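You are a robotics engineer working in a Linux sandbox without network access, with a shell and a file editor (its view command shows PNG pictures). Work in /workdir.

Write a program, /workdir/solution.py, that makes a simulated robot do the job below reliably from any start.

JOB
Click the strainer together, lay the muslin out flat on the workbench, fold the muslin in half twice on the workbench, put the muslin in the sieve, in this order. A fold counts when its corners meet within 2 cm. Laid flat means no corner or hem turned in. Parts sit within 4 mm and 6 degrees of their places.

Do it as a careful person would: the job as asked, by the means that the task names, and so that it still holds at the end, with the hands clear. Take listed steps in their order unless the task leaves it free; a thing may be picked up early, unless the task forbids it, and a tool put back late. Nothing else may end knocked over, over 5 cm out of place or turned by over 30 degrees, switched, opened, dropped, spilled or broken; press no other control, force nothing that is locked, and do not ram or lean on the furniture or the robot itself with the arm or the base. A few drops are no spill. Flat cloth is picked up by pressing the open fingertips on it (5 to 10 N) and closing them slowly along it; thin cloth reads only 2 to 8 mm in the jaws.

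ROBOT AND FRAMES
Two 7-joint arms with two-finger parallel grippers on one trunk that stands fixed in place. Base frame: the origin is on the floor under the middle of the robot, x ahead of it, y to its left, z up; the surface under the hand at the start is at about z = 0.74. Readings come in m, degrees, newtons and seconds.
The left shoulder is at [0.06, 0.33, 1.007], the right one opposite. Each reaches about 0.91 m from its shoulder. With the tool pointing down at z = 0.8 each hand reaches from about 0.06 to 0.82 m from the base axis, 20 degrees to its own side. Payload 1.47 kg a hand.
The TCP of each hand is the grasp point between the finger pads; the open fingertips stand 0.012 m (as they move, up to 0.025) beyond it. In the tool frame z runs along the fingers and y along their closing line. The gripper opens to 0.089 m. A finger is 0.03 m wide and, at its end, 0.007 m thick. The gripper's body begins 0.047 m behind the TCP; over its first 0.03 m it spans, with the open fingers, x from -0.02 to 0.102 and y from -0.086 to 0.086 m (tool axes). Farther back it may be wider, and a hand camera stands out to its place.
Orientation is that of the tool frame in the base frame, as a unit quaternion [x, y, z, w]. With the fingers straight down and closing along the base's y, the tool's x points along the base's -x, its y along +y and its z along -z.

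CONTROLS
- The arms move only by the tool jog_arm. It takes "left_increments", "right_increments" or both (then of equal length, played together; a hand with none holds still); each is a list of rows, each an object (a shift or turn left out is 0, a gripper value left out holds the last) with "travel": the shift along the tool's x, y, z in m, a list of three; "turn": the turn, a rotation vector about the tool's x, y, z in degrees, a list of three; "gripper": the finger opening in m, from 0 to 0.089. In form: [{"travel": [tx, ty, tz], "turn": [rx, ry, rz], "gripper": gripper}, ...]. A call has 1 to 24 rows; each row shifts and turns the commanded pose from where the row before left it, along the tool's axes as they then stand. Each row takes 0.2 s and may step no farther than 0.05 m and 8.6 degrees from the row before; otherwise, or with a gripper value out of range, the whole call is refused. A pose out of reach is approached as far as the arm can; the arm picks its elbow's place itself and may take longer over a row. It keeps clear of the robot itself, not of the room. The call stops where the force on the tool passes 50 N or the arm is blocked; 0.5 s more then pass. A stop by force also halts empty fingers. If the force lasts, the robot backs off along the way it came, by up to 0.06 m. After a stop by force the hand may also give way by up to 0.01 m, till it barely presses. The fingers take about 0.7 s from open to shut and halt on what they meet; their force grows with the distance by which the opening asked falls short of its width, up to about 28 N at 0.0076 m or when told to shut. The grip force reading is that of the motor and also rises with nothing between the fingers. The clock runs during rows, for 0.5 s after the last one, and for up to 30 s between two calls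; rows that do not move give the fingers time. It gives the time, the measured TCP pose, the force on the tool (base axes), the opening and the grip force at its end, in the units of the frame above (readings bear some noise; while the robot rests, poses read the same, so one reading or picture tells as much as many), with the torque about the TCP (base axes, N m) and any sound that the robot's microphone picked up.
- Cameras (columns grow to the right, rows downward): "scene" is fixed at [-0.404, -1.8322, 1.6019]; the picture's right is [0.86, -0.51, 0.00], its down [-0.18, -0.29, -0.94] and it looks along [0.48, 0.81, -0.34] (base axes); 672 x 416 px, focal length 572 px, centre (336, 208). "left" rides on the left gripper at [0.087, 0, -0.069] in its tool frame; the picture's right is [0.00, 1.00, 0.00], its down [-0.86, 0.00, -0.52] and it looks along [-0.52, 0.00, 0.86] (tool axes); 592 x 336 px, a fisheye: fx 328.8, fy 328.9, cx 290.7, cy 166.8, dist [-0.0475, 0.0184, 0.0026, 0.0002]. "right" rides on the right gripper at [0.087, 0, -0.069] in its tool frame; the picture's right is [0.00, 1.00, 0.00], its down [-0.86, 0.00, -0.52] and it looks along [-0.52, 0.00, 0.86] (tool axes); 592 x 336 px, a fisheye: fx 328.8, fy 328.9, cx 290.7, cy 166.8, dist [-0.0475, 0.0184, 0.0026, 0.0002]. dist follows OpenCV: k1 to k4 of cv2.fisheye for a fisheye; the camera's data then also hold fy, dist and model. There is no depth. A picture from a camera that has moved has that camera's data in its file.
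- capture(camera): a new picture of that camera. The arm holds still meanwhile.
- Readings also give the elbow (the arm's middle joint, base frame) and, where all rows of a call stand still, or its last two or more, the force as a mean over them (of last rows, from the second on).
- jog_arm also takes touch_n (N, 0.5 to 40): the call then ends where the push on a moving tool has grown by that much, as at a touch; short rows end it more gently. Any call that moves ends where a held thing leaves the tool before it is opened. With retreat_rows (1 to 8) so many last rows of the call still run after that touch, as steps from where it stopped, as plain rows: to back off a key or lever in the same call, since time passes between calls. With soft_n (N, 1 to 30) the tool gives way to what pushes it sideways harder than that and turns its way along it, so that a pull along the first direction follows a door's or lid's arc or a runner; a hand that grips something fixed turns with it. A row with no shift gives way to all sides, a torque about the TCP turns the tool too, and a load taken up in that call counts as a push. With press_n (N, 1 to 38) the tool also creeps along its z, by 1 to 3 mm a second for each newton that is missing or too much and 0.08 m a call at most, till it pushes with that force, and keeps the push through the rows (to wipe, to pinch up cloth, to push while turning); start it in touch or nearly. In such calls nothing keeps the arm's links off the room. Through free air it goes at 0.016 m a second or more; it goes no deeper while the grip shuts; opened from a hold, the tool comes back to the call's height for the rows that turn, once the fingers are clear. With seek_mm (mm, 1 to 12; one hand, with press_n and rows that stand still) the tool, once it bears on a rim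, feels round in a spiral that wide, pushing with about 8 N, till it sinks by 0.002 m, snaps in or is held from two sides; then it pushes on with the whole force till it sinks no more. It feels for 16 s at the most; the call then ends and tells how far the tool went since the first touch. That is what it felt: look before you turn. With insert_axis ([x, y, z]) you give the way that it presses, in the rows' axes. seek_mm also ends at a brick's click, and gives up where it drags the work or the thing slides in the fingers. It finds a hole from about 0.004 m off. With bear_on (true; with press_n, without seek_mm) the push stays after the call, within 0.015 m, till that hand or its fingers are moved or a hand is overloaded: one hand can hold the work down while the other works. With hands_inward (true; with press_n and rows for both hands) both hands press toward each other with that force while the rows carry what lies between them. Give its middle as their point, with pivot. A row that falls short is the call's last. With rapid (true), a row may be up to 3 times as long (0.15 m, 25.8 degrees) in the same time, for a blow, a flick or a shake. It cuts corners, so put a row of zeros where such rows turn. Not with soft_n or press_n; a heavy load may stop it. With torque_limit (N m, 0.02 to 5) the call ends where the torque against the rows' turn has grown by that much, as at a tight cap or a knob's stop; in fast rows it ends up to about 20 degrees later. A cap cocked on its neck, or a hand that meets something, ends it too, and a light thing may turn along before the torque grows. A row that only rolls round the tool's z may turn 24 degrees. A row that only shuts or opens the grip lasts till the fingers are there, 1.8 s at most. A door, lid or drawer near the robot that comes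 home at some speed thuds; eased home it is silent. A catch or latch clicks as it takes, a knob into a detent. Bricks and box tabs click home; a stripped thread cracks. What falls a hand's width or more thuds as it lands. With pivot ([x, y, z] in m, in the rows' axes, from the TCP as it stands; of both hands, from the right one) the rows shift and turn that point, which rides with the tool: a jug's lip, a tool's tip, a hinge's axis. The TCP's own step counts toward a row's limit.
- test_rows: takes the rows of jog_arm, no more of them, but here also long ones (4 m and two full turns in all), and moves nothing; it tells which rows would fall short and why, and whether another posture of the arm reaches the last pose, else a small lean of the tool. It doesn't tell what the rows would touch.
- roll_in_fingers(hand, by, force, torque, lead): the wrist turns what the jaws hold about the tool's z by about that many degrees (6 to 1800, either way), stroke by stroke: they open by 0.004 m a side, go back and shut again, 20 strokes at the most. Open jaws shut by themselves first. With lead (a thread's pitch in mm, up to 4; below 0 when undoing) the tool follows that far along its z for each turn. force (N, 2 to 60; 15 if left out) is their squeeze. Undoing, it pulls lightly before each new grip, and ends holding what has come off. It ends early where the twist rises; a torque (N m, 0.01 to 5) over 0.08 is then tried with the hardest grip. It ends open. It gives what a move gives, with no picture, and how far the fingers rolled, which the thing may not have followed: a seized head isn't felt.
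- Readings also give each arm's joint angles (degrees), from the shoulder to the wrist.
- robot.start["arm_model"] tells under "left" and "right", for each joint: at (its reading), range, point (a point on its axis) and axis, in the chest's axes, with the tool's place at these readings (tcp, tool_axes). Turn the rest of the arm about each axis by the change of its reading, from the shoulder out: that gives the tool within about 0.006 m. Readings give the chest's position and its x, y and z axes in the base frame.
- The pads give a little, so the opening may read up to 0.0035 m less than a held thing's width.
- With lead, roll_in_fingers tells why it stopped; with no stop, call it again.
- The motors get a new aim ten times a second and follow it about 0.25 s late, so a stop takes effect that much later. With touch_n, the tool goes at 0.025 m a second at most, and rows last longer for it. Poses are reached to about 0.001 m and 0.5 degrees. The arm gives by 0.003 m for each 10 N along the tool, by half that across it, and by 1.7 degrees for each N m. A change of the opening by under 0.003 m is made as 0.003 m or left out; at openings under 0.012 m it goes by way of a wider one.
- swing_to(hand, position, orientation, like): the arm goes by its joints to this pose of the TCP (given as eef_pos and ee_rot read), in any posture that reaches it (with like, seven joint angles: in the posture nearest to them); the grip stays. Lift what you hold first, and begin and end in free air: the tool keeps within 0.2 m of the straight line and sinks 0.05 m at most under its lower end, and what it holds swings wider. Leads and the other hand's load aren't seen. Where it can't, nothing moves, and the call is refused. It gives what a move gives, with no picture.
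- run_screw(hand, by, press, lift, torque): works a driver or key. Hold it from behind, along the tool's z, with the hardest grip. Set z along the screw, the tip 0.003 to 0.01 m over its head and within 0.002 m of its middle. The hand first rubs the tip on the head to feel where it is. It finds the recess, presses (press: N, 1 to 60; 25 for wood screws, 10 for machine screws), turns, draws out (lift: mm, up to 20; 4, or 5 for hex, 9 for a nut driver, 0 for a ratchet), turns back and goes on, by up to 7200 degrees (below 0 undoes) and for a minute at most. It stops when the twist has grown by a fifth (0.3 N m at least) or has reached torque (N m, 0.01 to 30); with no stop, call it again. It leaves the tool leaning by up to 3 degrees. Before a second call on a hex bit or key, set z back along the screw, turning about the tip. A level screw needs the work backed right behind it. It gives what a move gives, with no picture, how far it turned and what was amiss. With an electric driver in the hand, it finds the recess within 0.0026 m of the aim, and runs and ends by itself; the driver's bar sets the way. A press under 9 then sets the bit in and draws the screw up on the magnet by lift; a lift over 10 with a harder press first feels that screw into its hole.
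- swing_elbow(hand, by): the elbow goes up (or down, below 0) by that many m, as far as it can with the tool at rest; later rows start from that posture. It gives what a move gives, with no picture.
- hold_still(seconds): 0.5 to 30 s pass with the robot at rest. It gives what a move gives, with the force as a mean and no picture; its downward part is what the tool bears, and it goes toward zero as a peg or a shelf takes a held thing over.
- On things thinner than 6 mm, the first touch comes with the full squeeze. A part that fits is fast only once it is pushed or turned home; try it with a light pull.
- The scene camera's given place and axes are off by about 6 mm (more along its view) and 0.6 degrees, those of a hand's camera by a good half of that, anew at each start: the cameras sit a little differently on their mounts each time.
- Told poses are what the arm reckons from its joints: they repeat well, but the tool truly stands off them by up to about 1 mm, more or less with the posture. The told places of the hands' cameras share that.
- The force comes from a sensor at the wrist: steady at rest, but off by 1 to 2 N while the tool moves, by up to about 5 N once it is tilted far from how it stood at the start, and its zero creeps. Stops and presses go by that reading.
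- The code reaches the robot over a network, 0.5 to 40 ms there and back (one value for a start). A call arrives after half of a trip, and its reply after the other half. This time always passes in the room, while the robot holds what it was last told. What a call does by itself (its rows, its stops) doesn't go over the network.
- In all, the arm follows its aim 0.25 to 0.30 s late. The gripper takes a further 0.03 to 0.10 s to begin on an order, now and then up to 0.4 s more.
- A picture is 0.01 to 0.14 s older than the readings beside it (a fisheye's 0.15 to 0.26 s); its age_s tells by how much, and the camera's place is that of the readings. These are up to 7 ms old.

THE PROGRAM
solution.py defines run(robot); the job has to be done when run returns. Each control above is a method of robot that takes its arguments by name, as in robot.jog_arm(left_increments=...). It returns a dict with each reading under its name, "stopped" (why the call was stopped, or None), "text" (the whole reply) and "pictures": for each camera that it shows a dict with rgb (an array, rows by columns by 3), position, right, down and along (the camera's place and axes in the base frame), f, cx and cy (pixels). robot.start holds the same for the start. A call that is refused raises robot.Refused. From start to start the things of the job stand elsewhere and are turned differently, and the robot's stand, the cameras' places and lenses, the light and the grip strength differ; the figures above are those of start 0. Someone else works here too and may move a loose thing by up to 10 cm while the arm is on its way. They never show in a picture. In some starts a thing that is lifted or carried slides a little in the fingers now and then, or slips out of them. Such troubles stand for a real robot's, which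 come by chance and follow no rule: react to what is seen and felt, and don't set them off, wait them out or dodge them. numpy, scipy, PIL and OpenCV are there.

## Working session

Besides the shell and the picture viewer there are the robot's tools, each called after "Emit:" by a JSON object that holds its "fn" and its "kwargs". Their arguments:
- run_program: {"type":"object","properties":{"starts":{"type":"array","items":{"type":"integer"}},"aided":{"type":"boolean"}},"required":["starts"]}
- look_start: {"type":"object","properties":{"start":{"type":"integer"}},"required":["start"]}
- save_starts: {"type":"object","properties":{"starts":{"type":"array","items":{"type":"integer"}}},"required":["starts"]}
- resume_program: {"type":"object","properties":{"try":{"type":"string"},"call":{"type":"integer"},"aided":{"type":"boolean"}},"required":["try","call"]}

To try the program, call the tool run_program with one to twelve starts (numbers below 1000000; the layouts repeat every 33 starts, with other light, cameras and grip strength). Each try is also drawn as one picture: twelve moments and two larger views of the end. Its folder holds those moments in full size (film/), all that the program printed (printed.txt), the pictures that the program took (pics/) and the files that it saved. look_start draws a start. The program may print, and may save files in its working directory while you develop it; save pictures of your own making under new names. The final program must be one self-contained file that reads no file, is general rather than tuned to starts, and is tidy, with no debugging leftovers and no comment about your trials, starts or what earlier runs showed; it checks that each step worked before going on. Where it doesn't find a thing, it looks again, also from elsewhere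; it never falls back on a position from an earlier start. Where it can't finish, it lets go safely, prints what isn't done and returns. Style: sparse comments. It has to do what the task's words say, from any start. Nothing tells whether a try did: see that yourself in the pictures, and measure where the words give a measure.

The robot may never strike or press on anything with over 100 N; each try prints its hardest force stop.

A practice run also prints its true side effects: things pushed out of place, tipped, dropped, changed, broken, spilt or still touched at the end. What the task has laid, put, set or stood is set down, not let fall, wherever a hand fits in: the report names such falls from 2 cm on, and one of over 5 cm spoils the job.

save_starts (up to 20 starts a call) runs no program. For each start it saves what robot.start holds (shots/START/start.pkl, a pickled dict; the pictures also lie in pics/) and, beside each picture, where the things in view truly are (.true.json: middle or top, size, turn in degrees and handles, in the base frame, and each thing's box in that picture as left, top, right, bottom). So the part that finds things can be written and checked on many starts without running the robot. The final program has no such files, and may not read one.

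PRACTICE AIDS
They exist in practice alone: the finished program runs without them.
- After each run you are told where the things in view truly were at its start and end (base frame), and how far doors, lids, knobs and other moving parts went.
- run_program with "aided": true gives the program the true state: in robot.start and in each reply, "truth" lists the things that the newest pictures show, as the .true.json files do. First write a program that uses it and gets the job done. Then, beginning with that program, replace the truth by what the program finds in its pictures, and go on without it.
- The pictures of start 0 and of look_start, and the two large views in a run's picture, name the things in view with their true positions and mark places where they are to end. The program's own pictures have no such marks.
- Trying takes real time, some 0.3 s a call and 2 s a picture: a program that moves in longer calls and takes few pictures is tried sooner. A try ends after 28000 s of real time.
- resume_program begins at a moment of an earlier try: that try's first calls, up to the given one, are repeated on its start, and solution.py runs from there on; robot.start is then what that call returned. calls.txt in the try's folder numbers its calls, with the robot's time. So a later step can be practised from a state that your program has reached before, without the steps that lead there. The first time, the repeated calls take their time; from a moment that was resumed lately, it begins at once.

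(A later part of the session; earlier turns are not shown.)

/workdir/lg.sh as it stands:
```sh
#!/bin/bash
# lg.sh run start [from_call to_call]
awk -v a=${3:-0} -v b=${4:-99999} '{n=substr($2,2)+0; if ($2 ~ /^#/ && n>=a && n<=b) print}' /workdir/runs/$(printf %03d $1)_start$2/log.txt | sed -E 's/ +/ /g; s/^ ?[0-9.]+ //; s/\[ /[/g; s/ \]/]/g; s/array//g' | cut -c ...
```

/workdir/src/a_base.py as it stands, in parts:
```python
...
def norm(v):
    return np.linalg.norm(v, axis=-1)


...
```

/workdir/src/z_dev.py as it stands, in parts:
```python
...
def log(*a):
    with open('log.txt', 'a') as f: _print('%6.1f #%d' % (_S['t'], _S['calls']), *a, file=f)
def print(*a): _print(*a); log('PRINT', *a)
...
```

```bash
cd /workdir; cat > fs.py <<'EOF'
# fold summary: fs.py run starts...
import sys,re,glob,numpy as np,ast
n=int(sys.argv[1]); starts=sys.argv[2:] or [d.split('start')[1] for d in sorted(glob.glob('runs/%03d_start*'%n))]
for s in starts:
    out=[]; g={}
    for l in open('runs/%03d_start%s/log.txt'%(n,s)):
        m=re.search(r' \. ([lr]) .* g ([\d.]+)',l)
        if m: g[m[1]]=float(m[2])*1000
        if 'CLOTH' in l:
            c=np.array(ast.literal_eval(re.search(r'\[\[.*\]\]',l)[0])); d=np.linalg.norm(c[:,None]-c,axis=-1); op=re.search(r'open ([\d.]+)',l)[1]; k=l.split()[1]
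            if 'CLOTH snap' in l: out.append('g%.1f'%g['r']+('/%.1f'%g['l'] if g['l']<30 else ''))
            if 'CLOTH sieve' in l: out.append('| SIEVE%s %d'%(k,d.max()))
        if 'STATE' in l:
            st=l.split()[-1]; out.append('| '+st[0]+k+' '+({'1':'%d,%d'%tuple(np.sort(d[np.triu_indices(4,1)])[:2]),'2':'%d'%d.max()}.get(st,op)))
        if 'PRINT' in l and out: out.append('!')
    print(s+':',' '.join(out)[:900])
EOF
python3 fs.py 53; for s in 14 32 7 18; do W=200 ./lg.sh 53 $s | grep -v ' \. [lr] ' | grep -B7 -m1 'CLOTH sieve' | grep -v CHECK; done
```

```text
12: | N#344 0.35 | N#357 0.63 g1.5/1.5 g1.5/1.5 | 0#389 0.99 g1.5/1.5 g1.5/1.5 | 1#420 11,27 g2.0 g2.8 | 2#460 32 g3.2 g2.8 | SIEVE#530 38
14: | N#256 0.34 | N#269 0.59 g1.5/1.5 g1.5/1.5 | 0#301 0.98 g1.5/1.5 g1.5/1.5 | 1#332 7,12 g2.2 g1.9 | 2#372 91 g10.7 g8.9 | SIEVE#442 114
15: | N#255 0.35 | N#268 0.67 g1.5/1.5 g1.5/1.5 | 0#300 0.99 g1.5/1.5 g1.5/1.5 | 1#331 4,7 g2.1 g2.1 | 2#371 9 g4.0 g3.6 | SIEVE#442 11 ! | N#453 0.27 | N#519 0.27 | N#634 0.27 | N#668 0.27 | N#685 0.27 | N#702 0.27 | N#787 0.27 | N#852 0.27 !
16: | N#407 0.35 | N#420 0.63 g1.5/1.5 g1.5/1.5 | 0#452 0.99 g1.5/1.5 g1.5/1.5 | 1#483 5,10 g1.9 g1.9 | 2#523 18 g3.7 g3.1 | SIEVE#593 27 ! ! ! ! !
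18: | N#277 0.35 | N#290 0.54 g1.5/2.1 g1.5/2.1 | 0#322 0.97 g1.5/1.5 g1.5/1.5 | 1#353 5,24 g2.1 g2.1 | 2#393 13 g3.3 g3.3 | SIEVE#464 13 ! ! ! ! !
2: 
20: | N#271 0.34 | N#284 0.61 g2.0/10.8 g1.5/10.3 | 0#316 0.98 g1.5/1.5 g1.5/1.5 | 1#347 3,9 g2.0 g2.0 | 2#387 24 g3.5 g3.3 | SIEVE#458 22 ! ! ! ! !
32: | N#254 0.35 | N#267 0.63 g1.6/0.0 ! | N#307 0.75 g1.6/2.0 g1.6/2.0 | N#339 0.98 g1.6/2.0 g1.6/2.0 | 0#371 0.98 g1.6/1.6 g1.6/2.0 | 1#402 3,22 g2.0 g2.3 | 2#442 59 g3.6 g2.3 | SIEVE#514 70
7: | N#255 0.34 | N#268 0.63 g1.6/1.9 g1.6/1.9 | N#300 0.97 g1.9/1.9 g1.9/1.9 | 0#332 0.97 g2.4/1.6 g2.4/1.6 | 1#363 14,21 g1.9 g2.9 | 2#414 56 g4.0 g3.6 | SIEVE#484 47
9: | N#257 0.35 | N#270 0.63 g1.6/0.0 ! | N#310 0.77 g1.6/1.6 g1.6/1.6 | 0#342 0.99 g1.6/1.6 g1.6/1.6 | 1#373 3,9 g2.0 g2.4 | 2#413 16 g3.6 g3.2 | SIEVE#483 20
#411 line up [-0.0684 -0.0042 0.] -3.1449546813964844
#422 CLOTH look [0.362 -0.016] [0.17 0.168] yaw 45.0 area 0.244 [5. 42. 3. 6.] [[248, -15, 734], [254, -17, 732], [248, -12, 733], [339, -14, 742]] top 0.76 open 0.27 sides [7 8 91 91]
#422 line up [-0.0004 -0.0001 0.] 0.0
#429 CLOTH snap [[270, -14, 758], [276, -21, 749], [272, -11, 755], [331, -14, 742]] top 0.773 open 0.25 sides [13 12 60 63]
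#434 CLOTH snap [[437, -218, 873], [454, -299, 835], [436, -226, 864], [491, -283, 854]] top 0.898 open 0.22 sides [91 81 80 87]
#442 sieve [0.6049 0.7704] [(([0.174, 0.168]), ([0.0089, 0.0339, 0.0156, 0.]), 0.24007346189164366)]
#442 CLOTH sieve [[412, -209, 835], [454, -299, 835], [425, -210, 835], [494, -287, 852]] top 0.893 open 0.24 sides [99 94 105 114]
#481 line up [-0.0672 -0.0014 0.] -1.8476066589355469
#494 CLOTH look [0.311 0.035] [0.168 0.167] yaw -45.0 area 0.237 [40. 2. 5. 17.] [[206, 32, 738], [202, 36, 731], [199, 38, 735], [256, 48, 742]] top 0.773 open 0.26 sides [9 5 58 53]
#494 line up [-0.0007 0.0007 0.] 0.0
#501 CLOTH snap [[222, 32, 760], [217, 44, 732], [226, 39, 754], [246, 48, 741]] top 0.773 open 0.25 sides [31 24 25 35]
#506 CLOTH snap [[429, -182, 870], [439, -216, 835], [437, -179, 864], [468, -191, 836]] top 0.889 open 0.24 sides [50 47 43 53]
#514 sieve [0.6203 0.7411] [(([0.1786, 0.1763]), ([0.0295, 0.0173, 0.0044, 0.0055]), 0.2573002754820936)]
#514 CLOTH sieve [[401, -172, 835], [439, -216, 835], [411, -160, 835], [469, -192, 836]] top 0.888 open 0.26 sides [58 63 66 71]
#453 line up [-0.0669 -0.0517 0.] -3.900493621826172
#464 CLOTH look [0.308 -0.051] [0.175 0.174] yaw -45.0 area 0.247 [46. 11. 4. 7.] [[205, -70, 752], [202, -39, 733], [196, -54, 738], [251, -47, 743]] top 0.763 open 0.27 sides [36 17 56 52]
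#464 line up [0.0005 0.0005 0.] 0.0
#471 CLOTH snap [[210, -69, 777], [227, -34, 751], [223, -52, 758], [237, -48, 743]] top 0.777 open 0.26 sides [47 20 21 48]
#476 CLOTH snap [[410, -288, 884], [448, -272, 855], [432, -282, 863], [443, -288, 845]] top 0.884 open 0.25 sides [50 20 22 51]
#484 sieve [0.5704 0.7086] [(([0.1822, 0.1789]), ([0.0025, 0.0228, 0.008 , 0.0057]), 0.2783471074380165)]
#484 CLOTH sieve [[395, -272, 838], [424, -248, 835], [408, -255, 835], [440, -288, 836]] top 0.862 open 0.27 sides [38 17 46 48]
#433 line up [-0.0677 -0.048 0.] -3.0127830505371094
#444 CLOTH look [0.46 -0.05] [0.17 0.167] yaw 45.0 area 0.237 [5. 43. 9. 3.] [[353, -49, 739], [354, -49, 733], [352, -45, 736], [357, -39, 741]] top 0.767 open 0.26 sides [6 5 9 11]
#444 line up [0.0006 0. 0.] 0.0
#451 CLOTH snap [[365, -50, 780], [369, -49, 770], [368, -45, 772], [368, -39, 774]] top 0.78 open 0.25 sides [11 5 6 13]
#456 CLOTH snap [[451, -321, 885], [456, -322, 875], [458, -318, 878], [462, -314, 879]] top 0.885 open 0.24 sides [11 5 6 14]
#464 sieve [0.6627 0.7779] [(([0.2 , 0.198]), ([0. , 0.0253, 0.0063, 0.0089]), 0.28161616161616154)]
#464 CLOTH sieve [[435, -304, 836], [438, -303, 835], [442, -302, 836], [447, -299, 838]] top 0.868 open 0.26 sides [3 4 6 13]
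```

```bash
cd /workdir; for s in 14 32 12; do echo == $s; W=200 ./lg.sh 53 $s | grep -v ' \. [lr] ' | grep -B2 -A3 ' fold \[' | grep -v 'line up\|^--' | sed -E 's/ top .*//; s/yaw.*\] \[\[/[[/'; done; ids=""; for s in 14 32 12; do a=$(./lg.sh 53 $s | grep -v ' \. [lr] ' | grep -A3 ' fold \[' | tail -3 | awk '/snap/{print "r" substr($1,2)-1} /look/{print substr($1,2)}'); b=$(./lg.sh 53 $s | grep 'STATE 1' | awk '{print substr($1,2)}'); python3 t19.py 53 $s $b $a; cp tmp/a.png tmp/b$s.png; done; python3 -c "
import cv2,numpy as np
cv2.imwrite('tmp/a.png',np.vstack([cv2.imread('tmp/b%d.png'%s) for s in (14,32,12)]))"
```

```text
== 14
#313 CLOTH look [0.443 -0.006] [0.332 0.318] [[598, 161, 741], [593, -169, 741], [263, -173, 735], [265, 158, 733]]
#313 fold [([0.5807, 0.135 , 0.74]), ([0.5756, -0.147 , 0.74])] 20
#321 CLOTH snap [[593, 166, 741], [592, -166, 741], [273, -172, 762], [271, 153, 765]]
#325 CLOTH snap [[599, 167, 741], [592, -166, 741], [581, -171, 765], [587, 155, 770]]
#332 CLOTH look [0.519 -0.004] [0.341 0.167] [[599, 166, 741], [592, -166, 741], [592, -173, 741], [606, 156, 742]]
#354 CLOTH look [0.442 -0.055] [0.32 0.168] [[263, 23, 734], [591, 28, 741], [598, 29, 741], [272, 29, 742]]
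#354 fold [([0.5845, -0.051 , 0.74])] 20
#361 CLOTH snap [[261, 22, 754], [591, 28, 741], [598, 29, 741], [270, 27, 751]]
#365 CLOTH snap [[598, 28, 754], [592, 28, 741], [599, 29, 742], [535, -36, 742]]
#372 CLOTH look [0.519 -0.052] [0.171 0.17] [[599, 29, 743], [592, 28, 741], [599, 29, 741], [534, -36, 742]]
== 32
#383 CLOTH look [0.39 0.036] [0.332 0.316] [[547, 203, 745], [542, -126, 741], [211, -131, 734], [227, 184, 741]]
#383 fold [([0.5262, 0.179 , 0.74]), ([0.5222, -0.103 , 0.74])] 20
#391 CLOTH snap [[543, 206, 744], [542, -125, 741], [220, -127, 765], [226, 187, 741]]
#395 CLOTH snap [[565, 202, 744], [540, -126, 741], [529, -125, 769], [517, 188, 756]]
#402 CLOTH look [0.472 0.042] [0.337 0.168] [[565, 201, 746], [540, -126, 741], [539, -129, 742], [544, 198, 753]]
#424 CLOTH look [0.39 -0.] [0.321 0.165] [[218, 78, 744], [542, 80, 741], [544, 80, 742], [223, 58, 753]]
#424 fold [([0.5304, 0.001 , 0.74])] 20
#431 CLOTH snap [[215, 77, 742], [542, 80, 741], [544, 80, 742], [220, 60, 751]]
#435 CLOTH snap [[547, 72, 743], [550, 83, 741], [553, 83, 742], [520, 34, 742]]
#442 CLOTH look [0.475 -0.] [0.169 0.168] [[546, 73, 743], [550, 83, 741], [553, 83, 742], [520, 34, 742]]
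== 12
#401 CLOTH look [0.442 -0.002] [0.34 0.316] [[600, 167, 741], [597, -161, 741], [266, -170, 738], [267, 163, 737]]
#401 fold [([0.5802, 0.142 , 0.74]), ([0.5751, -0.139 , 0.74])] 20
#409 CLOTH snap [[600, 167, 741], [597, -161, 741], [273, -166, 763], [274, 159, 762]]
#413 CLOTH snap [[622, 163, 741], [603, -166, 741], [581, -163, 766], [586, 162, 764]]
#420 CLOTH look [0.525 0.] [0.338 0.178] [[622, 163, 741], [602, -166, 741], [591, -165, 742], [595, 164, 742]]
#442 CLOTH look [0.443 -0.062] [0.32 0.186] [[272, 31, 740], [597, 29, 741], [595, 17, 742], [272, 0, 741]]
#442 fold [([0.5792, -0.053 , 0.74])] 20
#449 CLOTH snap [[268, 28, 742], [597, 29, 741], [595, 17, 742], [269, -4, 755]]
#453 CLOTH snap [[589, 38, 744], [603, 29, 741], [603, 16, 742], [593, 6, 756]]
#460 CLOTH look [0.521 -0.055] [0.182 0.169] [[589, 38, 741], [603, 29, 741], [603, 16, 742], [599, 7, 743]]
```

View /workdir/tmp/a.png

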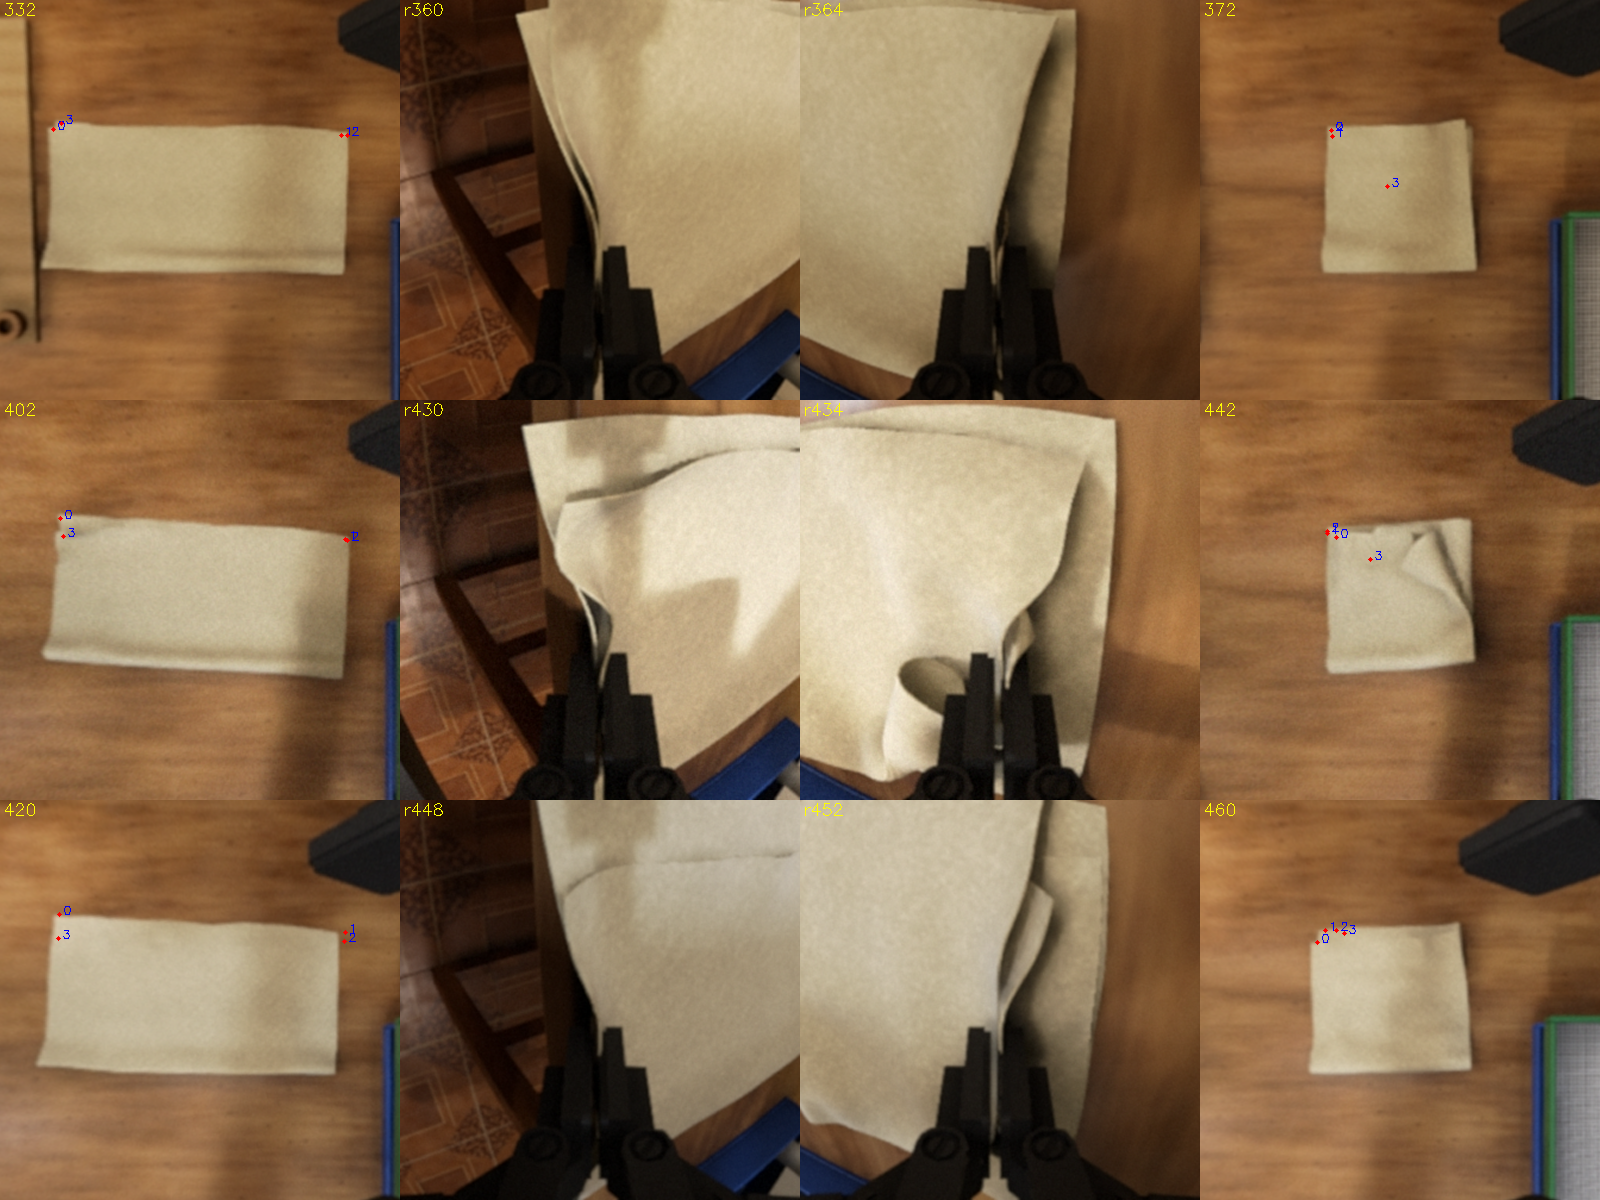

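```bash
cd /workdir; for a in "9 270 345" "32 267 372" "7 268 364" "18 290 354"; do set -- $a; echo == $1; W=200 ./lg.sh 53 $a | grep 'CLOTH' | sed -E 's/ open .*//; s/\[0.*\] \[\[/[[/; s/CLOTH //'; done; python3 t19.py 53 32 267 292 307 339; cp tmp/a.png tmp/b1.png;  python3 t19.py 53 7 268 300 332 363; python3 -c "
import cv2,numpy as np
cv2.imwrite('tmp/a.png',np.vstack([cv2.imread('tmp/b1.png'),cv2.imread('tmp/a.png')]))"
```

```text
== 9
#270 look [[630, -47, 741], [662, -117, 741], [340, -178, 741], [368, 158, 741]] top 0.777
#289 snap [[526, 48, 741], [539, -141, 741], [230, -167, 747], [221, 164, 736]] top 0.764
#299 look [[526, 48, 741], [539, -141, 741], [218, -165, 729], [221, 164, 736]] top 0.764
#310 look [[581, 40, 741], [600, -141, 741], [276, -165, 741], [275, 164, 741]] top 0.767
#329 snap [[534, 55, 741], [542, -144, 741], [225, -164, 758], [224, 159, 761]] top 0.764
#334 snap [[499, 149, 768], [468, -147, 766], [480, -172, 1100], [480, 167, 1103]] top 1.104
#342 look [[600, 168, 741], [596, -160, 741], [264, -169, 741], [264, 166, 741]] top 0.745
== 32
#267 look [[649, 7, 741], [685, -56, 741], [369, -143, 741], [375, 190, 742]] top 0.776
#286 snap [[525, 90, 741], [544, -95, 741], [223, -125, 761], [223, 197, 736]] top 0.764
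#296 look [[525, 90, 741], [544, -95, 741], [216, -128, 738], [223, 197, 736]] top 0.764
#307 look [[579, 82, 741], [604, -94, 741], [279, -126, 741], [277, 196, 741]] top 0.766
#326 snap [[525, 96, 741], [544, -93, 741], [222, -122, 761], [226, 187, 756]] top 0.763
#331 snap [[493, 176, 784], [471, -98, 773], [480, -129, 1104], [479, 195, 1096]] top 1.105
#339 look [[577, 224, 751], [598, -104, 741], [267, -130, 741], [263, 191, 748]] top 0.756
#358 snap [[531, 221, 751], [548, -107, 741], [223, -126, 760], [227, 186, 756]] top 0.76
#363 snap [[470, 202, 780], [471, -104, 769], [480, -131, 1103], [479, 192, 1096]] top 1.103
#371 look [[588, 216, 745], [597, -112, 741], [265, -131, 741], [266, 190, 748]] top 0.757
== 7
#268 look [[628, -51, 741], [653, -121, 741], [330, -174, 741], [370, 158, 742]] top 0.777
#287 snap [[519, 47, 741], [536, -133, 741], [227, -165, 747], [235, 151, 740]] top 0.764
#292 snap [[496, 158, 781], [468, -125, 760], [476, -173, 1086], [472, 160, 1079]] top 1.098
#300 look [[582, 188, 741], [602, -140, 741], [275, -170, 741], [273, 158, 741]] top 0.755
#319 snap [[526, 180, 741], [532, -149, 741], [212, -152, 773], [239, 152, 740]] top 0.773
#324 snap [[495, 187, 798], [477, -139, 784], [478, -157, 1118], [471, 154, 1077]] top 1.118
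#332 look [[580, 175, 741], [579, -156, 741], [249, -155, 750], [249, 154, 741]] top 0.755
#344 look [[547, 167, 741], [544, -164, 741], [213, -161, 749], [218, 149, 740]] top 0.755
#352 snap [[546, 163, 741], [537, -167, 741], [219, -159, 766], [222, 147, 761]] top 0.766
#356 snap [[547, 164, 741], [540, -168, 741], [534, -157, 769], [526, 149, 762]] top 0.769
#363 look [[547, 164, 741], [540, -168, 741], [555, -154, 748], [538, 155, 747]] top 0.758
== 18
#290 look [[763, -83, 741], [789, -147, 741], [500, -182, 741], [528, 149, 741]] top 0.779
#309 snap [[649, 12, 741], [685, -78, 741], [372, -164, 763], [383, 149, 748]] top 0.777
#314 snap [[656, 150, 792], [622, -139, 775], [630, -175, 1107], [631, 161, 1088]] top 1.109
#322 look [[723, 188, 742], [747, -140, 741], [416, -173, 741], [403, 158, 741]] top 0.755
#334 look [[693, 168, 742], [697, -159, 741], [365, -174, 739], [373, 155, 738]] top 0.757
#342 snap [[693, 168, 742], [697, -159, 741], [374, -173, 760], [376, 150, 740]] top 0.76
#346 snap [[708, 167, 742], [696, -161, 741], [678, -165, 766], [656, 163, 749]] top 0.766
#353 look [[708, 167, 742], [696, -161, 741], [694, -166, 741], [689, 164, 757]] top 0.758Traceback (most recent call last):
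  File "/workdir/t19.py", line 13, in <module>
    v=r.view(int(a)); t=[t for t in v.truth if t['name']=='muslin']
  File "/workdir/vt.py", line 37, in view
    p,st=pickle.load(open(s.files[i],'rb')); h=s.files[i][:-4].split('_')[-1]
                          ~~~~~~~^^^
KeyError: 292
```

```bash
cd /workdir; ls; wc -l src/*; cat src/g_cloth.py
```

```text
build.sh
cl.sh
data.py
e1.py
e2.py
ed.py
feat.py
fs.py
lay.py
lg.sh
lib0.py
lib1.py
mkstate.py
mont.py
pics
runs
shots
show.py
solution.py
src
start0
state.py
t1.py
t10.py
t11.py
t12.py
t13.py
t14.py
t15.py
t16.py
t17.py
t18.py
t19.py
t2.py
t20.py
t21.py
t22.py
t23.py
t24.py
t25.py
t3.py
t4.py
t5.py
t6.py
t7.py
t8.py
t9.py
tmp
truth.py
vt.py
x1.py
x2.py
x3.py
x4.py
  149 src/a_base.py
  215 src/b_view.py
  211 src/c_find.py
  231 src/d_arm.py
  131 src/e_bench.py
  432 src/f_build.py
  398 src/g_cloth.py
   18 src/y_run.py
   50 src/z_dev.py
 1835 total
# ---------------------------------------------------------------- the muslin

# The fingertips' way through a fold: distance from its end, height, and roll of the hand.
FOLD = [(-0.262, 0.030, -15), (-0.228, 0.043, 10), (-0.180, 0.060, 30), (-0.122, 0.065, 35), (-0.063, 0.050, 35),
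        (-0.019, 0.025, 35), (0, 0.012, 35)]
SHAPES = np.array([(1, 1), (1, 0.5), (0.5, 0.5)]) * SIDE
SPAN = 0.141
OVERHANG = 0.014
Corner = namedtuple('Corner', 'p inward doubt')
Hem = namedtuple('Hem', 'start end askew doubt')


def fingers_at(point, R, opening=0.0):
    return Pose(np.asarray(point) - R[:, 2] * tip(opening), R, opening)


def edgewise(point, side, roll, opening=0.0):
    """The near fingertip at the point, the camera inward, the fingers pointing ahead for a roll below 0."""
    near_shoulder = max(0, point[1] * side - np.interp(point[0], [0.23, 0.28, 0.36], [0.130, 0.155, 0.25]))
    R = turn([side * np.degrees(near_shoulder / WRIST), 0, 0]) @ ori(90 * side, 0, -roll * side)
    return fingers_at(point - R[:, 1] * side * opening / 2, R, opening)


class Sheet:
    """The muslin as it lies: its outline, and the least rectangle round that, with the long side first."""

    def __init__(self, mask):
        self.mask, self.depth, self.inside = mask, depth_in(mask), xyz(GRID[mask], BENCH)
        self.area = mask.sum() * CELL ** 2
        rim = max(cv2.findContours(np.uint8(mask), cv2.RETR_EXTERNAL, cv2.CHAIN_APPROX_NONE)[0], key=len)[:, 0]
        self.rim = xyz(GRID[rim[:, 1], rim[:, 0]], BENCH)
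        centre, size, yaw = cv2.minAreaRect(np.float32(self.rim[:, :2] * 1000))
        self.p, self.size = xyz(np.array(centre) / 1000, BENCH), np.sort(size)[::-1] / 1000
        self.yaw = wrap(yaw + 90 * (size[1] > size[0]), 180)
        self.box = lattice([-0.5, 0.5], [-0.5, 0.5], [0]) * xyz(self.size, 0) @ spin(self.yaw).T + self.p
        self.gaps = norm(self.box[:, None] - self.rim).min(1)

    def is_folded(self, times):
        """Whether it has the size of so many true folds, with every corner out."""
        excess = self.size - SHAPES[times]
        return -0.012 < excess.min() and excess.max() < 0.019 and self.gaps.max() < 0.018 and self.area > 0.9 * self.size.prod()

    def end(self, direction, y=None):
        """The middle of the far (1) or near (-1) hem, or its point at this y."""
        points = self.inside if y is None else self.inside[np.abs(self.inside[:, 1] - y) < 0.02]
        band = points[points[:, 0] * direction > (points[:, 0] * direction).max() - 0.04]
        inner = (band[:, 0] * direction).min() * direction
        return np.array([2 * band[:, 0].mean() - inner, np.percentile(band[:, 1], [2, 98]).mean(), BENCH])

    @cached_property
    def corners(self):
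        """The points of the outline that may be corners of the cloth."""
        shares = np.array([sample(cv2.filter2D(np.float32(self.mask), -1, disc(r) / disc(r).sum()), cell_of(self.rim))
                           for r in (0.02, 0.04, 0.07)])
        sharp = shares[:2].mean(0)
        found = []
        for i in np.argsort(sharp):
            if sharp[i] < 0.42 and all(norm(self.rim[i] - other.p) > 0.05 for other in found):
                near = self.inside[norm(self.inside - self.rim[i]) < 0.04]
                found.append(Corner(self.rim[i], unit(near.mean(0) - self.rim[i]), np.abs(shares[:, i] - 0.27).sum()))
        return found

    def hems(self):
        """The pairs of corners that may be the ends of one straight hem with the cloth on its left, the surest first."""
        found = []
        for a, b in permutations(self.corners, 2):
            length = norm(b.p - a.p)
            bulge = ((self.rim - a.p) @ np.cross(unit(b.p - a.p), UP)).max()
            bay = norm(np.linspace(a.p, b.p, 20)[:, None] - self.rim).min(1).max()
            if 0.27 < length < SIDE + 0.02 and bulge < 0.03:
                askew = wrap(heading(b.p - a.p) + 90)
                found.append(Hem(a, b, askew, a.doubt + b.doubt + 3 * abs(length - SIDE) + 5 * max(bulge, bay)))
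        return sorted(found, key=lambda hem: hem.doubt + 0.12 * (abs(hem.askew) > 55))

    def hold_near(self, point, R, opening):
        """The pose nearest to the point that has both fingertips on the cloth."""
        tips = np.outer([-1, 1], R[:, 1] * (opening / 2 + 0.003))
        room = sample(self.depth, cell_of(self.inside[:, None] + tips)).min(1)
        best = (norm(self.inside - point) + 100 * np.maximum(0.012 - opening / 12 - room, 0)).argmin()
        return fingers_at(self.inside[best] + R[:, 0] * np.clip(R[2, 0] / 15, -0.012, 0.012), R, opening)


class Muslin:
    """Spreads and folds the muslin in the middle of the bench, between the strainer and the board."""

    def __init__(self, rig, bench):
        self.rig, self.bench = rig, bench
        self.sides = {rig.left: 1, rig.right: -1}
        self.edge = bench.front
        left = bench.board.place(PLANK.points)[:, 1].min() - SIDE / 2 - 0.02
        self.middle = min(max(0, bench.side + 0.385), left)
        self.place = np.array([self.edge + 0.19, self.middle, BENCH])
        self.last_seen = xyz(GRID[bench.heap].mean(0), BENCH) if bench.heap.any() else self.place
        self.folds, self.turned = 0, 0.0
        bench.heap[:] = False

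    def run(self):
        side = self.bench.side
        attempt(self.rig, lambda: self.move_strainer(self.edge + 0.102, np.clip(self.middle - 0.36, side + 0.07, side + 0.115)), 4)
        if not any(attempt(self.rig, self.advance, 5) for _ in range(30)):
            raise Failed('the muslin does not stay flat and folded')

    def advance(self):
        """Takes the next step from the state that the cloth is seen in; tells whether that was the last."""
        rig, side = self.rig, self.bench.side
        sheet = self.find()
        if sheet.rim[:, 0].min() < self.edge + 0.006:
            self.push(sheet, np.array([0.065, 0, 0]), 0)
            return False
        folds = next((n for n in range(self.folds, -1, -1) if sheet.is_folded(n)), None)
        log('STATE', folds)  #D
        self.folds = folds or 0
        if folds is None:
            self.spread(sheet)
        elif folds == 0:
            self.fold(self.line_up(sheet, self.middle), {rig.left: SPAN, rig.right: -SPAN})
        elif folds == 1:
            self.fold(self.line_up(sheet, max(-0.07, side + 0.345)), {rig.right: 0})
        else:
            self.move_strainer(max(self.edge + 0.125, 0.48), side + 0.125)
            self.transfer(self.line_up(self.find(), max(-0.05, side + 0.385)))
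        return folds == 2

    def find_strainer(self):
        bench = self.bench
        for height in 0.24, 0.32:
            views = self.rig.right.look_round(bench.tray.p, height, (-85, 85))
            if tray := find_square(TRAY, views, BENCH + TRAY_SEAT, 'xyw'):
                check(tray)  #D
                bench.tray, bench.basin = tray, Body(BASIN, xyz(tray.p, BENCH), tray.R)
                return views
        raise Failed('the strainer is not found')

    def move_strainer(self, x, y):
        goal = Body(TRAY, (x, y, BENCH + TRAY_SEAT), np.eye(3))
        park(self.rig.left)
        for _ in range(3):
            self.find_strainer()
            if norm(self.bench.tray.p - goal.p) < 0.012:
                return
            drag(self.rig.right, self.bench.tray, goal)
            self.bench.tray = goal
        raise Failed('the strainer is not where it was put')

    def look(self, target=None):
        """The muslin as both hands see it from above."""
        rig, bench = self.rig, self.bench
        target = self.place if target is None else target
        rig.glide({arm: arm.within_reach(raised(arm.pose, max(0, BENCH + 0.19 - arm.p[2]))) for arm in rig.arms})
        for arm in rig.arms:
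            arm.loosen()
        rig.glide({arm: arm.within_reach(look_pose(target, 0.52, 90 * side, -16)) for arm, side in self.sides.items()})
        views = [rig.left.look(), rig.right.picture()]
        seen = agreed(top_views(views, 'cloth', BENCH + 0.002, [bench.tray, bench.basin, bench.board], 0.35)) > 0.5
        seen &= (cv2.dilate(bench.floor, disc(0.004)) < BENCH + 0.002) & (GRID > [bench.front + 0.002, bench.side]).all(-1)
        found = patches(seen, 0.025)
        if not found:
            raise Failed('the muslin is not seen')
        sheet = Sheet(max(found, key=np.sum))
        self.turned = self.turned * bool(self.folds) + wrap(sheet.yaw - self.turned * bool(self.folds), 90)
        cloth('look', sheet.p[:2].round(3), sheet.size.round(3), 'yaw %.1f area %.3f' % (sheet.yaw, sheet.area / SIDE ** 2), (sheet.gaps * 1000).round())  #D
        return sheet

    def find(self):
        """Looks about till the muslin is well in view."""
        for target in self.last_seen, self.place + [0.15, -0.25, 0], self.place + [0.1, 0.1, 0]:
            with suppress(Failed):
                sheet = self.look(target)
                self.last_seen = self.place
                return sheet if norm(sheet.p - target) < 0.115 else self.look(sheet.p)
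        raise Failed('the muslin is not found')

    def follow(self, steps, step=0.04, **options):
        """Moves the hands together through steps that give a pose for each."""
        return self.rig.go({arm: [poses[arm] for poses in steps] for arm in steps[0]}, step, **options)

    def lift(self, arms, by):
        self.follow([{arm: raised(arm.pose, by) for arm in arms}], 0.02)

    def check_held(self, arms):
        if min(arm.opening for arm in arms) < 0.001:
            raise Failed('the muslin is not in the fingers')

    def touch_down(self, poses, force):
        """Brings the fingertips down on the cloth."""
        self.rig.glide({arm: arm.within_reach(raised(pose, 0.16)) for arm, pose in poses.items()})
        self.follow([{arm: raised(pose, 0.04) for arm, pose in poses.items()}])
        self.follow([{arm: raised(pose, 0.014) for arm, pose in poses.items()}], 0.005, touch_n=4)
        for arm, pose in poses.items():
            arm.move(raised(pose, -0.008), step=0.002, touch_n=force)
            if arm.p[2] > pose.p[2] + 0.016:
                raise Failed('the fingers did not come down on the muslin')

    def slide(self, poses, shifts, by=0.0):
        """Slides the cloth over the bench under the fingertips."""
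        self.touch_down(poses, 1.5)
        count = 3 + int(max(norm(shifts).max() / 0.012, abs(by) / 5))
        self.rig.play({arm: [Pose(arm.p + shift * t, spin(by * t) @ arm.R) for t in np.linspace(0, 1, count)]
                       for arm, shift in zip(poses, np.array(shifts))}, press_n=3)
        self.turned += by
        self.lift(poses, 0.06)

    def palms(self, x, y, shift):
        """Both hands side by side on the cloth, leaning as far as the reach needs."""
        poses = {}
        for arm, side in self.sides.items():
            for pitch in 0, 12, -12, 24:
                pose = poses[arm] = fingers_at((x, y + side * 0.112, BENCH), ori(180, pitch), 0.06)
                if arm.reaches(raised(pose, 0.06), raised(pose._replace(p=pose.p + shift), 0.06)):
                    break
        return poses

    def push(self, sheet, shift, by):
        """Shifts the cloth and turns it about its middle, keeping it flat."""
        if sheet.size[1] > 0.25 and sheet.area > 0.88 * sheet.size.prod():
            poses = self.palms(sheet.p[0] + 0.09 * np.sign(shift[0]), sheet.p[1], shift)
            return self.slide(poses, [shift + (spin(by) - np.eye(3)) @ (pose.p - sheet.p) for pose in poses.values()], by)
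        arm = self.rig.right
        yaw = arm.outward(sheet.p) - by / 2
        yaw += wrap(sheet.yaw + 90 - yaw, 180 if sheet.size[0] > 0.25 else 90)
        self.slide({arm: sheet.hold_near(sheet.inside.mean(0), ori(yaw), OPEN)}, [shift], by * 1.04)

    def on_corner(self, arm, sheet, corner, opening, pitches):
        """A cost and a pose with both fingertips on the corner and the hand's camera over the cloth."""
        options = []
        for twist, pitch in lattice(range(-60, 61, 20), pitches):
            pose = sheet.hold_near(corner.p, ori(heading(-corner.inward) + twist, pitch), opening)
            options.append((self.bench.tightness(raised(pose, 0.012)) / 800 + (abs(twist) + 2 * abs(pitch)) / 600, pose))
        options.sort(key=lambda option: option[0])
        usable = ((cost + corner.doubt, pose) for cost, pose in options if arm.reaches(pose, raised(pose, 0.06)))
        return next(usable, (np.inf, None))

    def spread(self, sheet):
        """Hangs the cloth out by the two ends of a hem if one shows; otherwise draws it open."""
        self.bench.map_obstacles()
        log('corners', [((c.p[:2] * 1000).round().astype(int).tolist(), round(heading(c.inward)), round(c.doubt, 2)) for c in sheet.corners])  #D
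        for hem in sheet.hems():
            log('hem', hem.start.p, hem.end.p, hem.askew, hem.doubt)  #D
            if hem.doubt > 0.75:
                break
            if abs(hem.askew) < 55:
                self.draw_to_edge(hem)
                self.scoop({arm: self.middle + side * SPAN for arm, side in self.sides.items()})
                return self.hang_and_lay(0, 0.05)
            ends = sorted(hem[:2], key=lambda corner: -corner.p[1])
            poses = {arm: self.on_corner(arm, sheet, corner, 0.05, [0])[1] for arm, corner in zip(self.sides, ends)}
            if all(poses.values()):
                self.pinch(poses)
                return self.hang_and_lay(20, -0.02)
        self.pull_out(sheet)

    def draw_to_edge(self, hem):
        """Slides the hem just over the front edge."""
        now = Body(None, (hem.start.p + hem.end.p) / 2, spin(hem.askew))
        goal = Body(None, (self.edge - OVERHANG, self.middle, BENCH), np.eye(3))
        poses = {}
        for arm, side in self.sides.items():
            for span, pitch in lattice([0.12, 0.105, 0.09, 0.07], [0, 12, 24]):
                R = turn([0, -pitch, 0]) @ ori(hem.askew + 225 - 45 * side)
                pose = poses[arm] = fingers_at(now.place([0.038, side * span, 0]), R)
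                if self.bench.tightness(raised(pose, 0.012)) < 100 and arm.reaches(raised(pose, 0.06)):
                    break
            else:
                raise Failed('there is no room for the hands on the muslin')
        self.slide(poses, [carried(pose, now, goal).p - pose.p for pose in poses.values()], -hem.askew)

    def pull_out(self, sheet):
        """Draws the cloth by one corner across the middle of the bench."""
        options = []
        for corner in sheet.corners:
            for arm in self.rig.arms:
                cost, pose = self.on_corner(arm, sheet, corner, 0, (0, 12, -12, -20, 24, 36))
                for side in 1, -1:
                    goal = self.place + [-0.05, side * 0.14, 0]
                    ahead = unit(goal - sheet.p) @ unit(corner.p - sheet.p)
                    options.append((cost - 0.5 * ahead - norm(goal - sheet.p), arm, pose, goal))
        cost, arm, pose, goal = min(options, key=lambda option: option[0], default=[np.inf] * 4)
        if cost == np.inf:
            raise Failed('no corner of the muslin can be reached')
        park(self.rig.arms[arm is self.rig.left])
        self.slide({arm: pose}, [xyz(goal - pose.p, 0)])

    def pinch(self, poses):
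        self.touch_down(poses, 3)
        closing = np.r_[1, 1, np.linspace(1, 0, 13), 0, 0]
        self.rig.play({arm: [arm.pose._replace(opening=pose.opening * c) for c in closing] for arm, pose in poses.items()},
                      press_n=7)
        self.check_held(poses)

    def hang_and_lay(self, splay, end):
        """Lifts the cloth by the held corners, draws it taut and lays it down from the far hem on."""
        rig = self.rig

        def hands(x, z, roll=0, opening=0.0):
            points = {arm: (self.edge + x, self.middle + side * half, BENCH + z) for arm, side in self.sides.items()}
            return {arm: fingers_at(points[arm], spin(splay * side) @ edgewise(points[arm], side, roll).R)._replace(opening=opening)
                    for arm, side in self.sides.items()}

        half = min(norm(rig.left.p - rig.right.p) / 2, SPAN - splay / 1500)
        self.follow([{arm: Pose(arm.p + [0.03, 0, 0.04], arm.R) for arm in rig.arms}], 0.02)
        rig.glide(hands(0.20, 0.17), 0.025)
        rig.glide(hands(0.25, 0.35), 0.025)
        half = 0.16
        taut = self.follow([hands(0.25, 0.35)], 0.0015, touch_n=2)
        half = (rig.left.p[1] - rig.right.p[1]) / 2 - 0.003
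        log('taut', taut, half), snap()  #D
        far = min(0.45, 0.77 - self.edge)
        self.follow([hands(far, 0.335, -24), hands(far - 0.07, 0.27, -24), hands(0.11, 0.05, -15), hands(end, 0.006, -15)], 0.018)
        self.follow([hands(end, 0.006, -15, 0.04)] * 4 + [hands(end - 0.02, 0.02, -15, 0.04), hands(end - 0.02, 0.08, 0, 0.04)], 0.015)

    def line_up(self, sheet, y):
        """Brings the hem to be folded, or at last the four corners, just over the front edge."""
        for _ in range(7):
            by = (0, 90, 225)[self.folds] - self.turned
            centre = sheet.p if self.folds == 2 or abs(by) > 15 else sheet.end(1) - toward(-by) * SIDE / 2
            shift = np.array([self.edge + (0.080 if self.folds == 2 else SIDE / 2 - OVERHANG), y, BENCH]) - centre
            log('line up', shift, by)  #D
            if abs(by) > 15:
                shift = self.place + [0.015 if self.folds < 2 else -0.04, 0, 0] - centre
            elif abs(shift[0]) + abs(np.radians(by)) * sheet.size[1] / 4 < 0.0045 and abs(shift[1]) < 0.02:
                return sheet
            self.push(sheet, shift, by)
            sheet = self.look()
            if abs(sheet.area / SHAPES[self.folds].prod() - 1) > 0.25:
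                raise Failed('the muslin has lost its shape')
        raise Failed('the muslin does not line up with the edge')

    def scoop(self, places, overhang=OVERHANG):
        """Gets one finger under what hangs over the edge, lifts it level and shuts the other finger on it."""
        def hands(x, z, opening=0.085):
            return {arm: edgewise((self.edge + x, y, BENCH + z), self.sides[arm], -33, opening) for arm, y in places.items()}

        for arm in self.sides:
            arm.unwind()
        for arm, pose in hands(-0.012, 0.14).items():
            arm.swing_to(pose)
        low = np.interp(self.edge, [0.24, 0.27], [-0.022, -0.032])
        self.follow([hands(-0.02 - overhang / 2, 0), hands(-0.016, low + 0.005), hands(-0.002, low)], 0.02)
        steps = [hands(-0.002 - 0.004 * np.sin(np.pi * t), low + (0.009 - low) * t) for t in np.r_[np.linspace(0, 1, 9), 1]]
        steps += [hands(0.001, 0.009, opening) for opening in np.r_[np.linspace(0.085, 0, 12), 0, 0]]
        self.rig.play({arm: [poses[arm] for poses in steps] for arm in places})
        snap('right', 'scene')  #D
        self.check_held(places)

    def fold(self, sheet, spans):
        """Takes the near hem over onto the far one; the spans are the hands' distances from its middle."""
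        def hands(x, z, roll, opening=0.0):
            return {arm: edgewise(end + [x, 0, z], self.sides[arm], roll)._replace(opening=opening) for arm, end in ends.items()}

        ends = {arm: sheet.end(1, sheet.end(1)[1] + span) for arm, span in spans.items()}
        for end in ends.values():
            overhang = self.edge + SIDE - end[0]
            end[0] -= overhang + 0.006
        most = next((roll for roll in range(20, -15, -3)
                     if all(arm.reaches(pose) for arm, pose in hands(0.03, 0.05, roll).items())), -15)
        log('fold', list(ends.values()), most)  #D
        self.scoop({arm: sheet.end(-1)[1] + span for arm, span in spans.items()})
        self.follow([hands(x, z, min(roll, most)) for x, z, roll in FOLD], 0.015)
        snap('right', 'scene')  #D
        self.check_held(spans)
        self.folds += 1
        gap = max(arm.opening for arm in spans) / 2 + 0.014
        self.follow([hands(0, 0.012, most, gap)] * 4 + [hands(0.03, 0.016, most, gap), hands(0.03, 0.05, most, gap)], 0.01)
        self.follow([hands(-0.02, 0.12, min(most, 0), gap)], 0.03)

    def transfer(self, sheet):
        """Lifts the folded cloth by its four corners and lays it along the diagonal of the sieve."""
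        arm, tray = self.rig.right, self.bench.tray
        R = spin(wrap(tray.yaw, 90) - 45)

        def over_bench(x, z):
            return edgewise((self.edge + x, y, BENCH + z), -1, -37)

        def over_sieve(along, z, roll):
            return fingers_at(tray.p + R[:, 0] * along + UP * (MESH + z), R @ ori(-90, 0, roll))

        y = sheet.box[sheet.box[:, 0].argmin(), 1]
        self.scoop({arm: y}, 0.038)
        arm.move(over_bench(0.01, 0.06), over_bench(0.09, 0.22), over_bench(0.18, 0.35),
                 over_sieve(0.135, 0.255, -35), over_sieve(0.115, 0.196, -35), over_sieve(0.056, 0.127, -42),
                 over_sieve(-0.023, 0.059, -42), over_sieve(-0.058, 0.025, -33), step=0.02)
        snap('right', 'scene')  #D
        self.check_held([arm])
        arm.grip(0.025)
        arm.move(Pose(arm.p - arm.R[:, 2] * 0.08, arm.R), step=0.015)
        self.check_sieve()

    def check_sieve(self):
        """The cloth is told from the mesh by being more yellow."""
        views, tray = self.find_strainer(), self.bench.tray
        pale = np.fmax.reduce(top_views(views, 'pale', tray.p[2] + MESH + 0.006))
        inner = (np.abs((xyz(GRID, 0) - tray.p) @ tray.R)[..., :2].max(-1) < 0.102) & np.isfinite(pale)
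        found = map(Sheet, patches(inner & (pale < np.percentile(pale[inner], [50, 85]).mean()), 0.025))
        log('sieve', np.percentile(pale[inner], [50, 85]), [(s.size, s.gaps, s.area / SIDE ** 2) for s in map(Sheet, patches(inner & (pale < np.percentile(pale[inner], [50, 85]).mean()), 0.025))]), cloth('sieve')  #D
        if not any(np.abs(sheet.size - SIDE / 2).max() < 0.028 and sheet.area > 0.2 * SIDE ** 2 for sheet in found):
            raise Failed('the muslin does not lie folded in the sieve')
```

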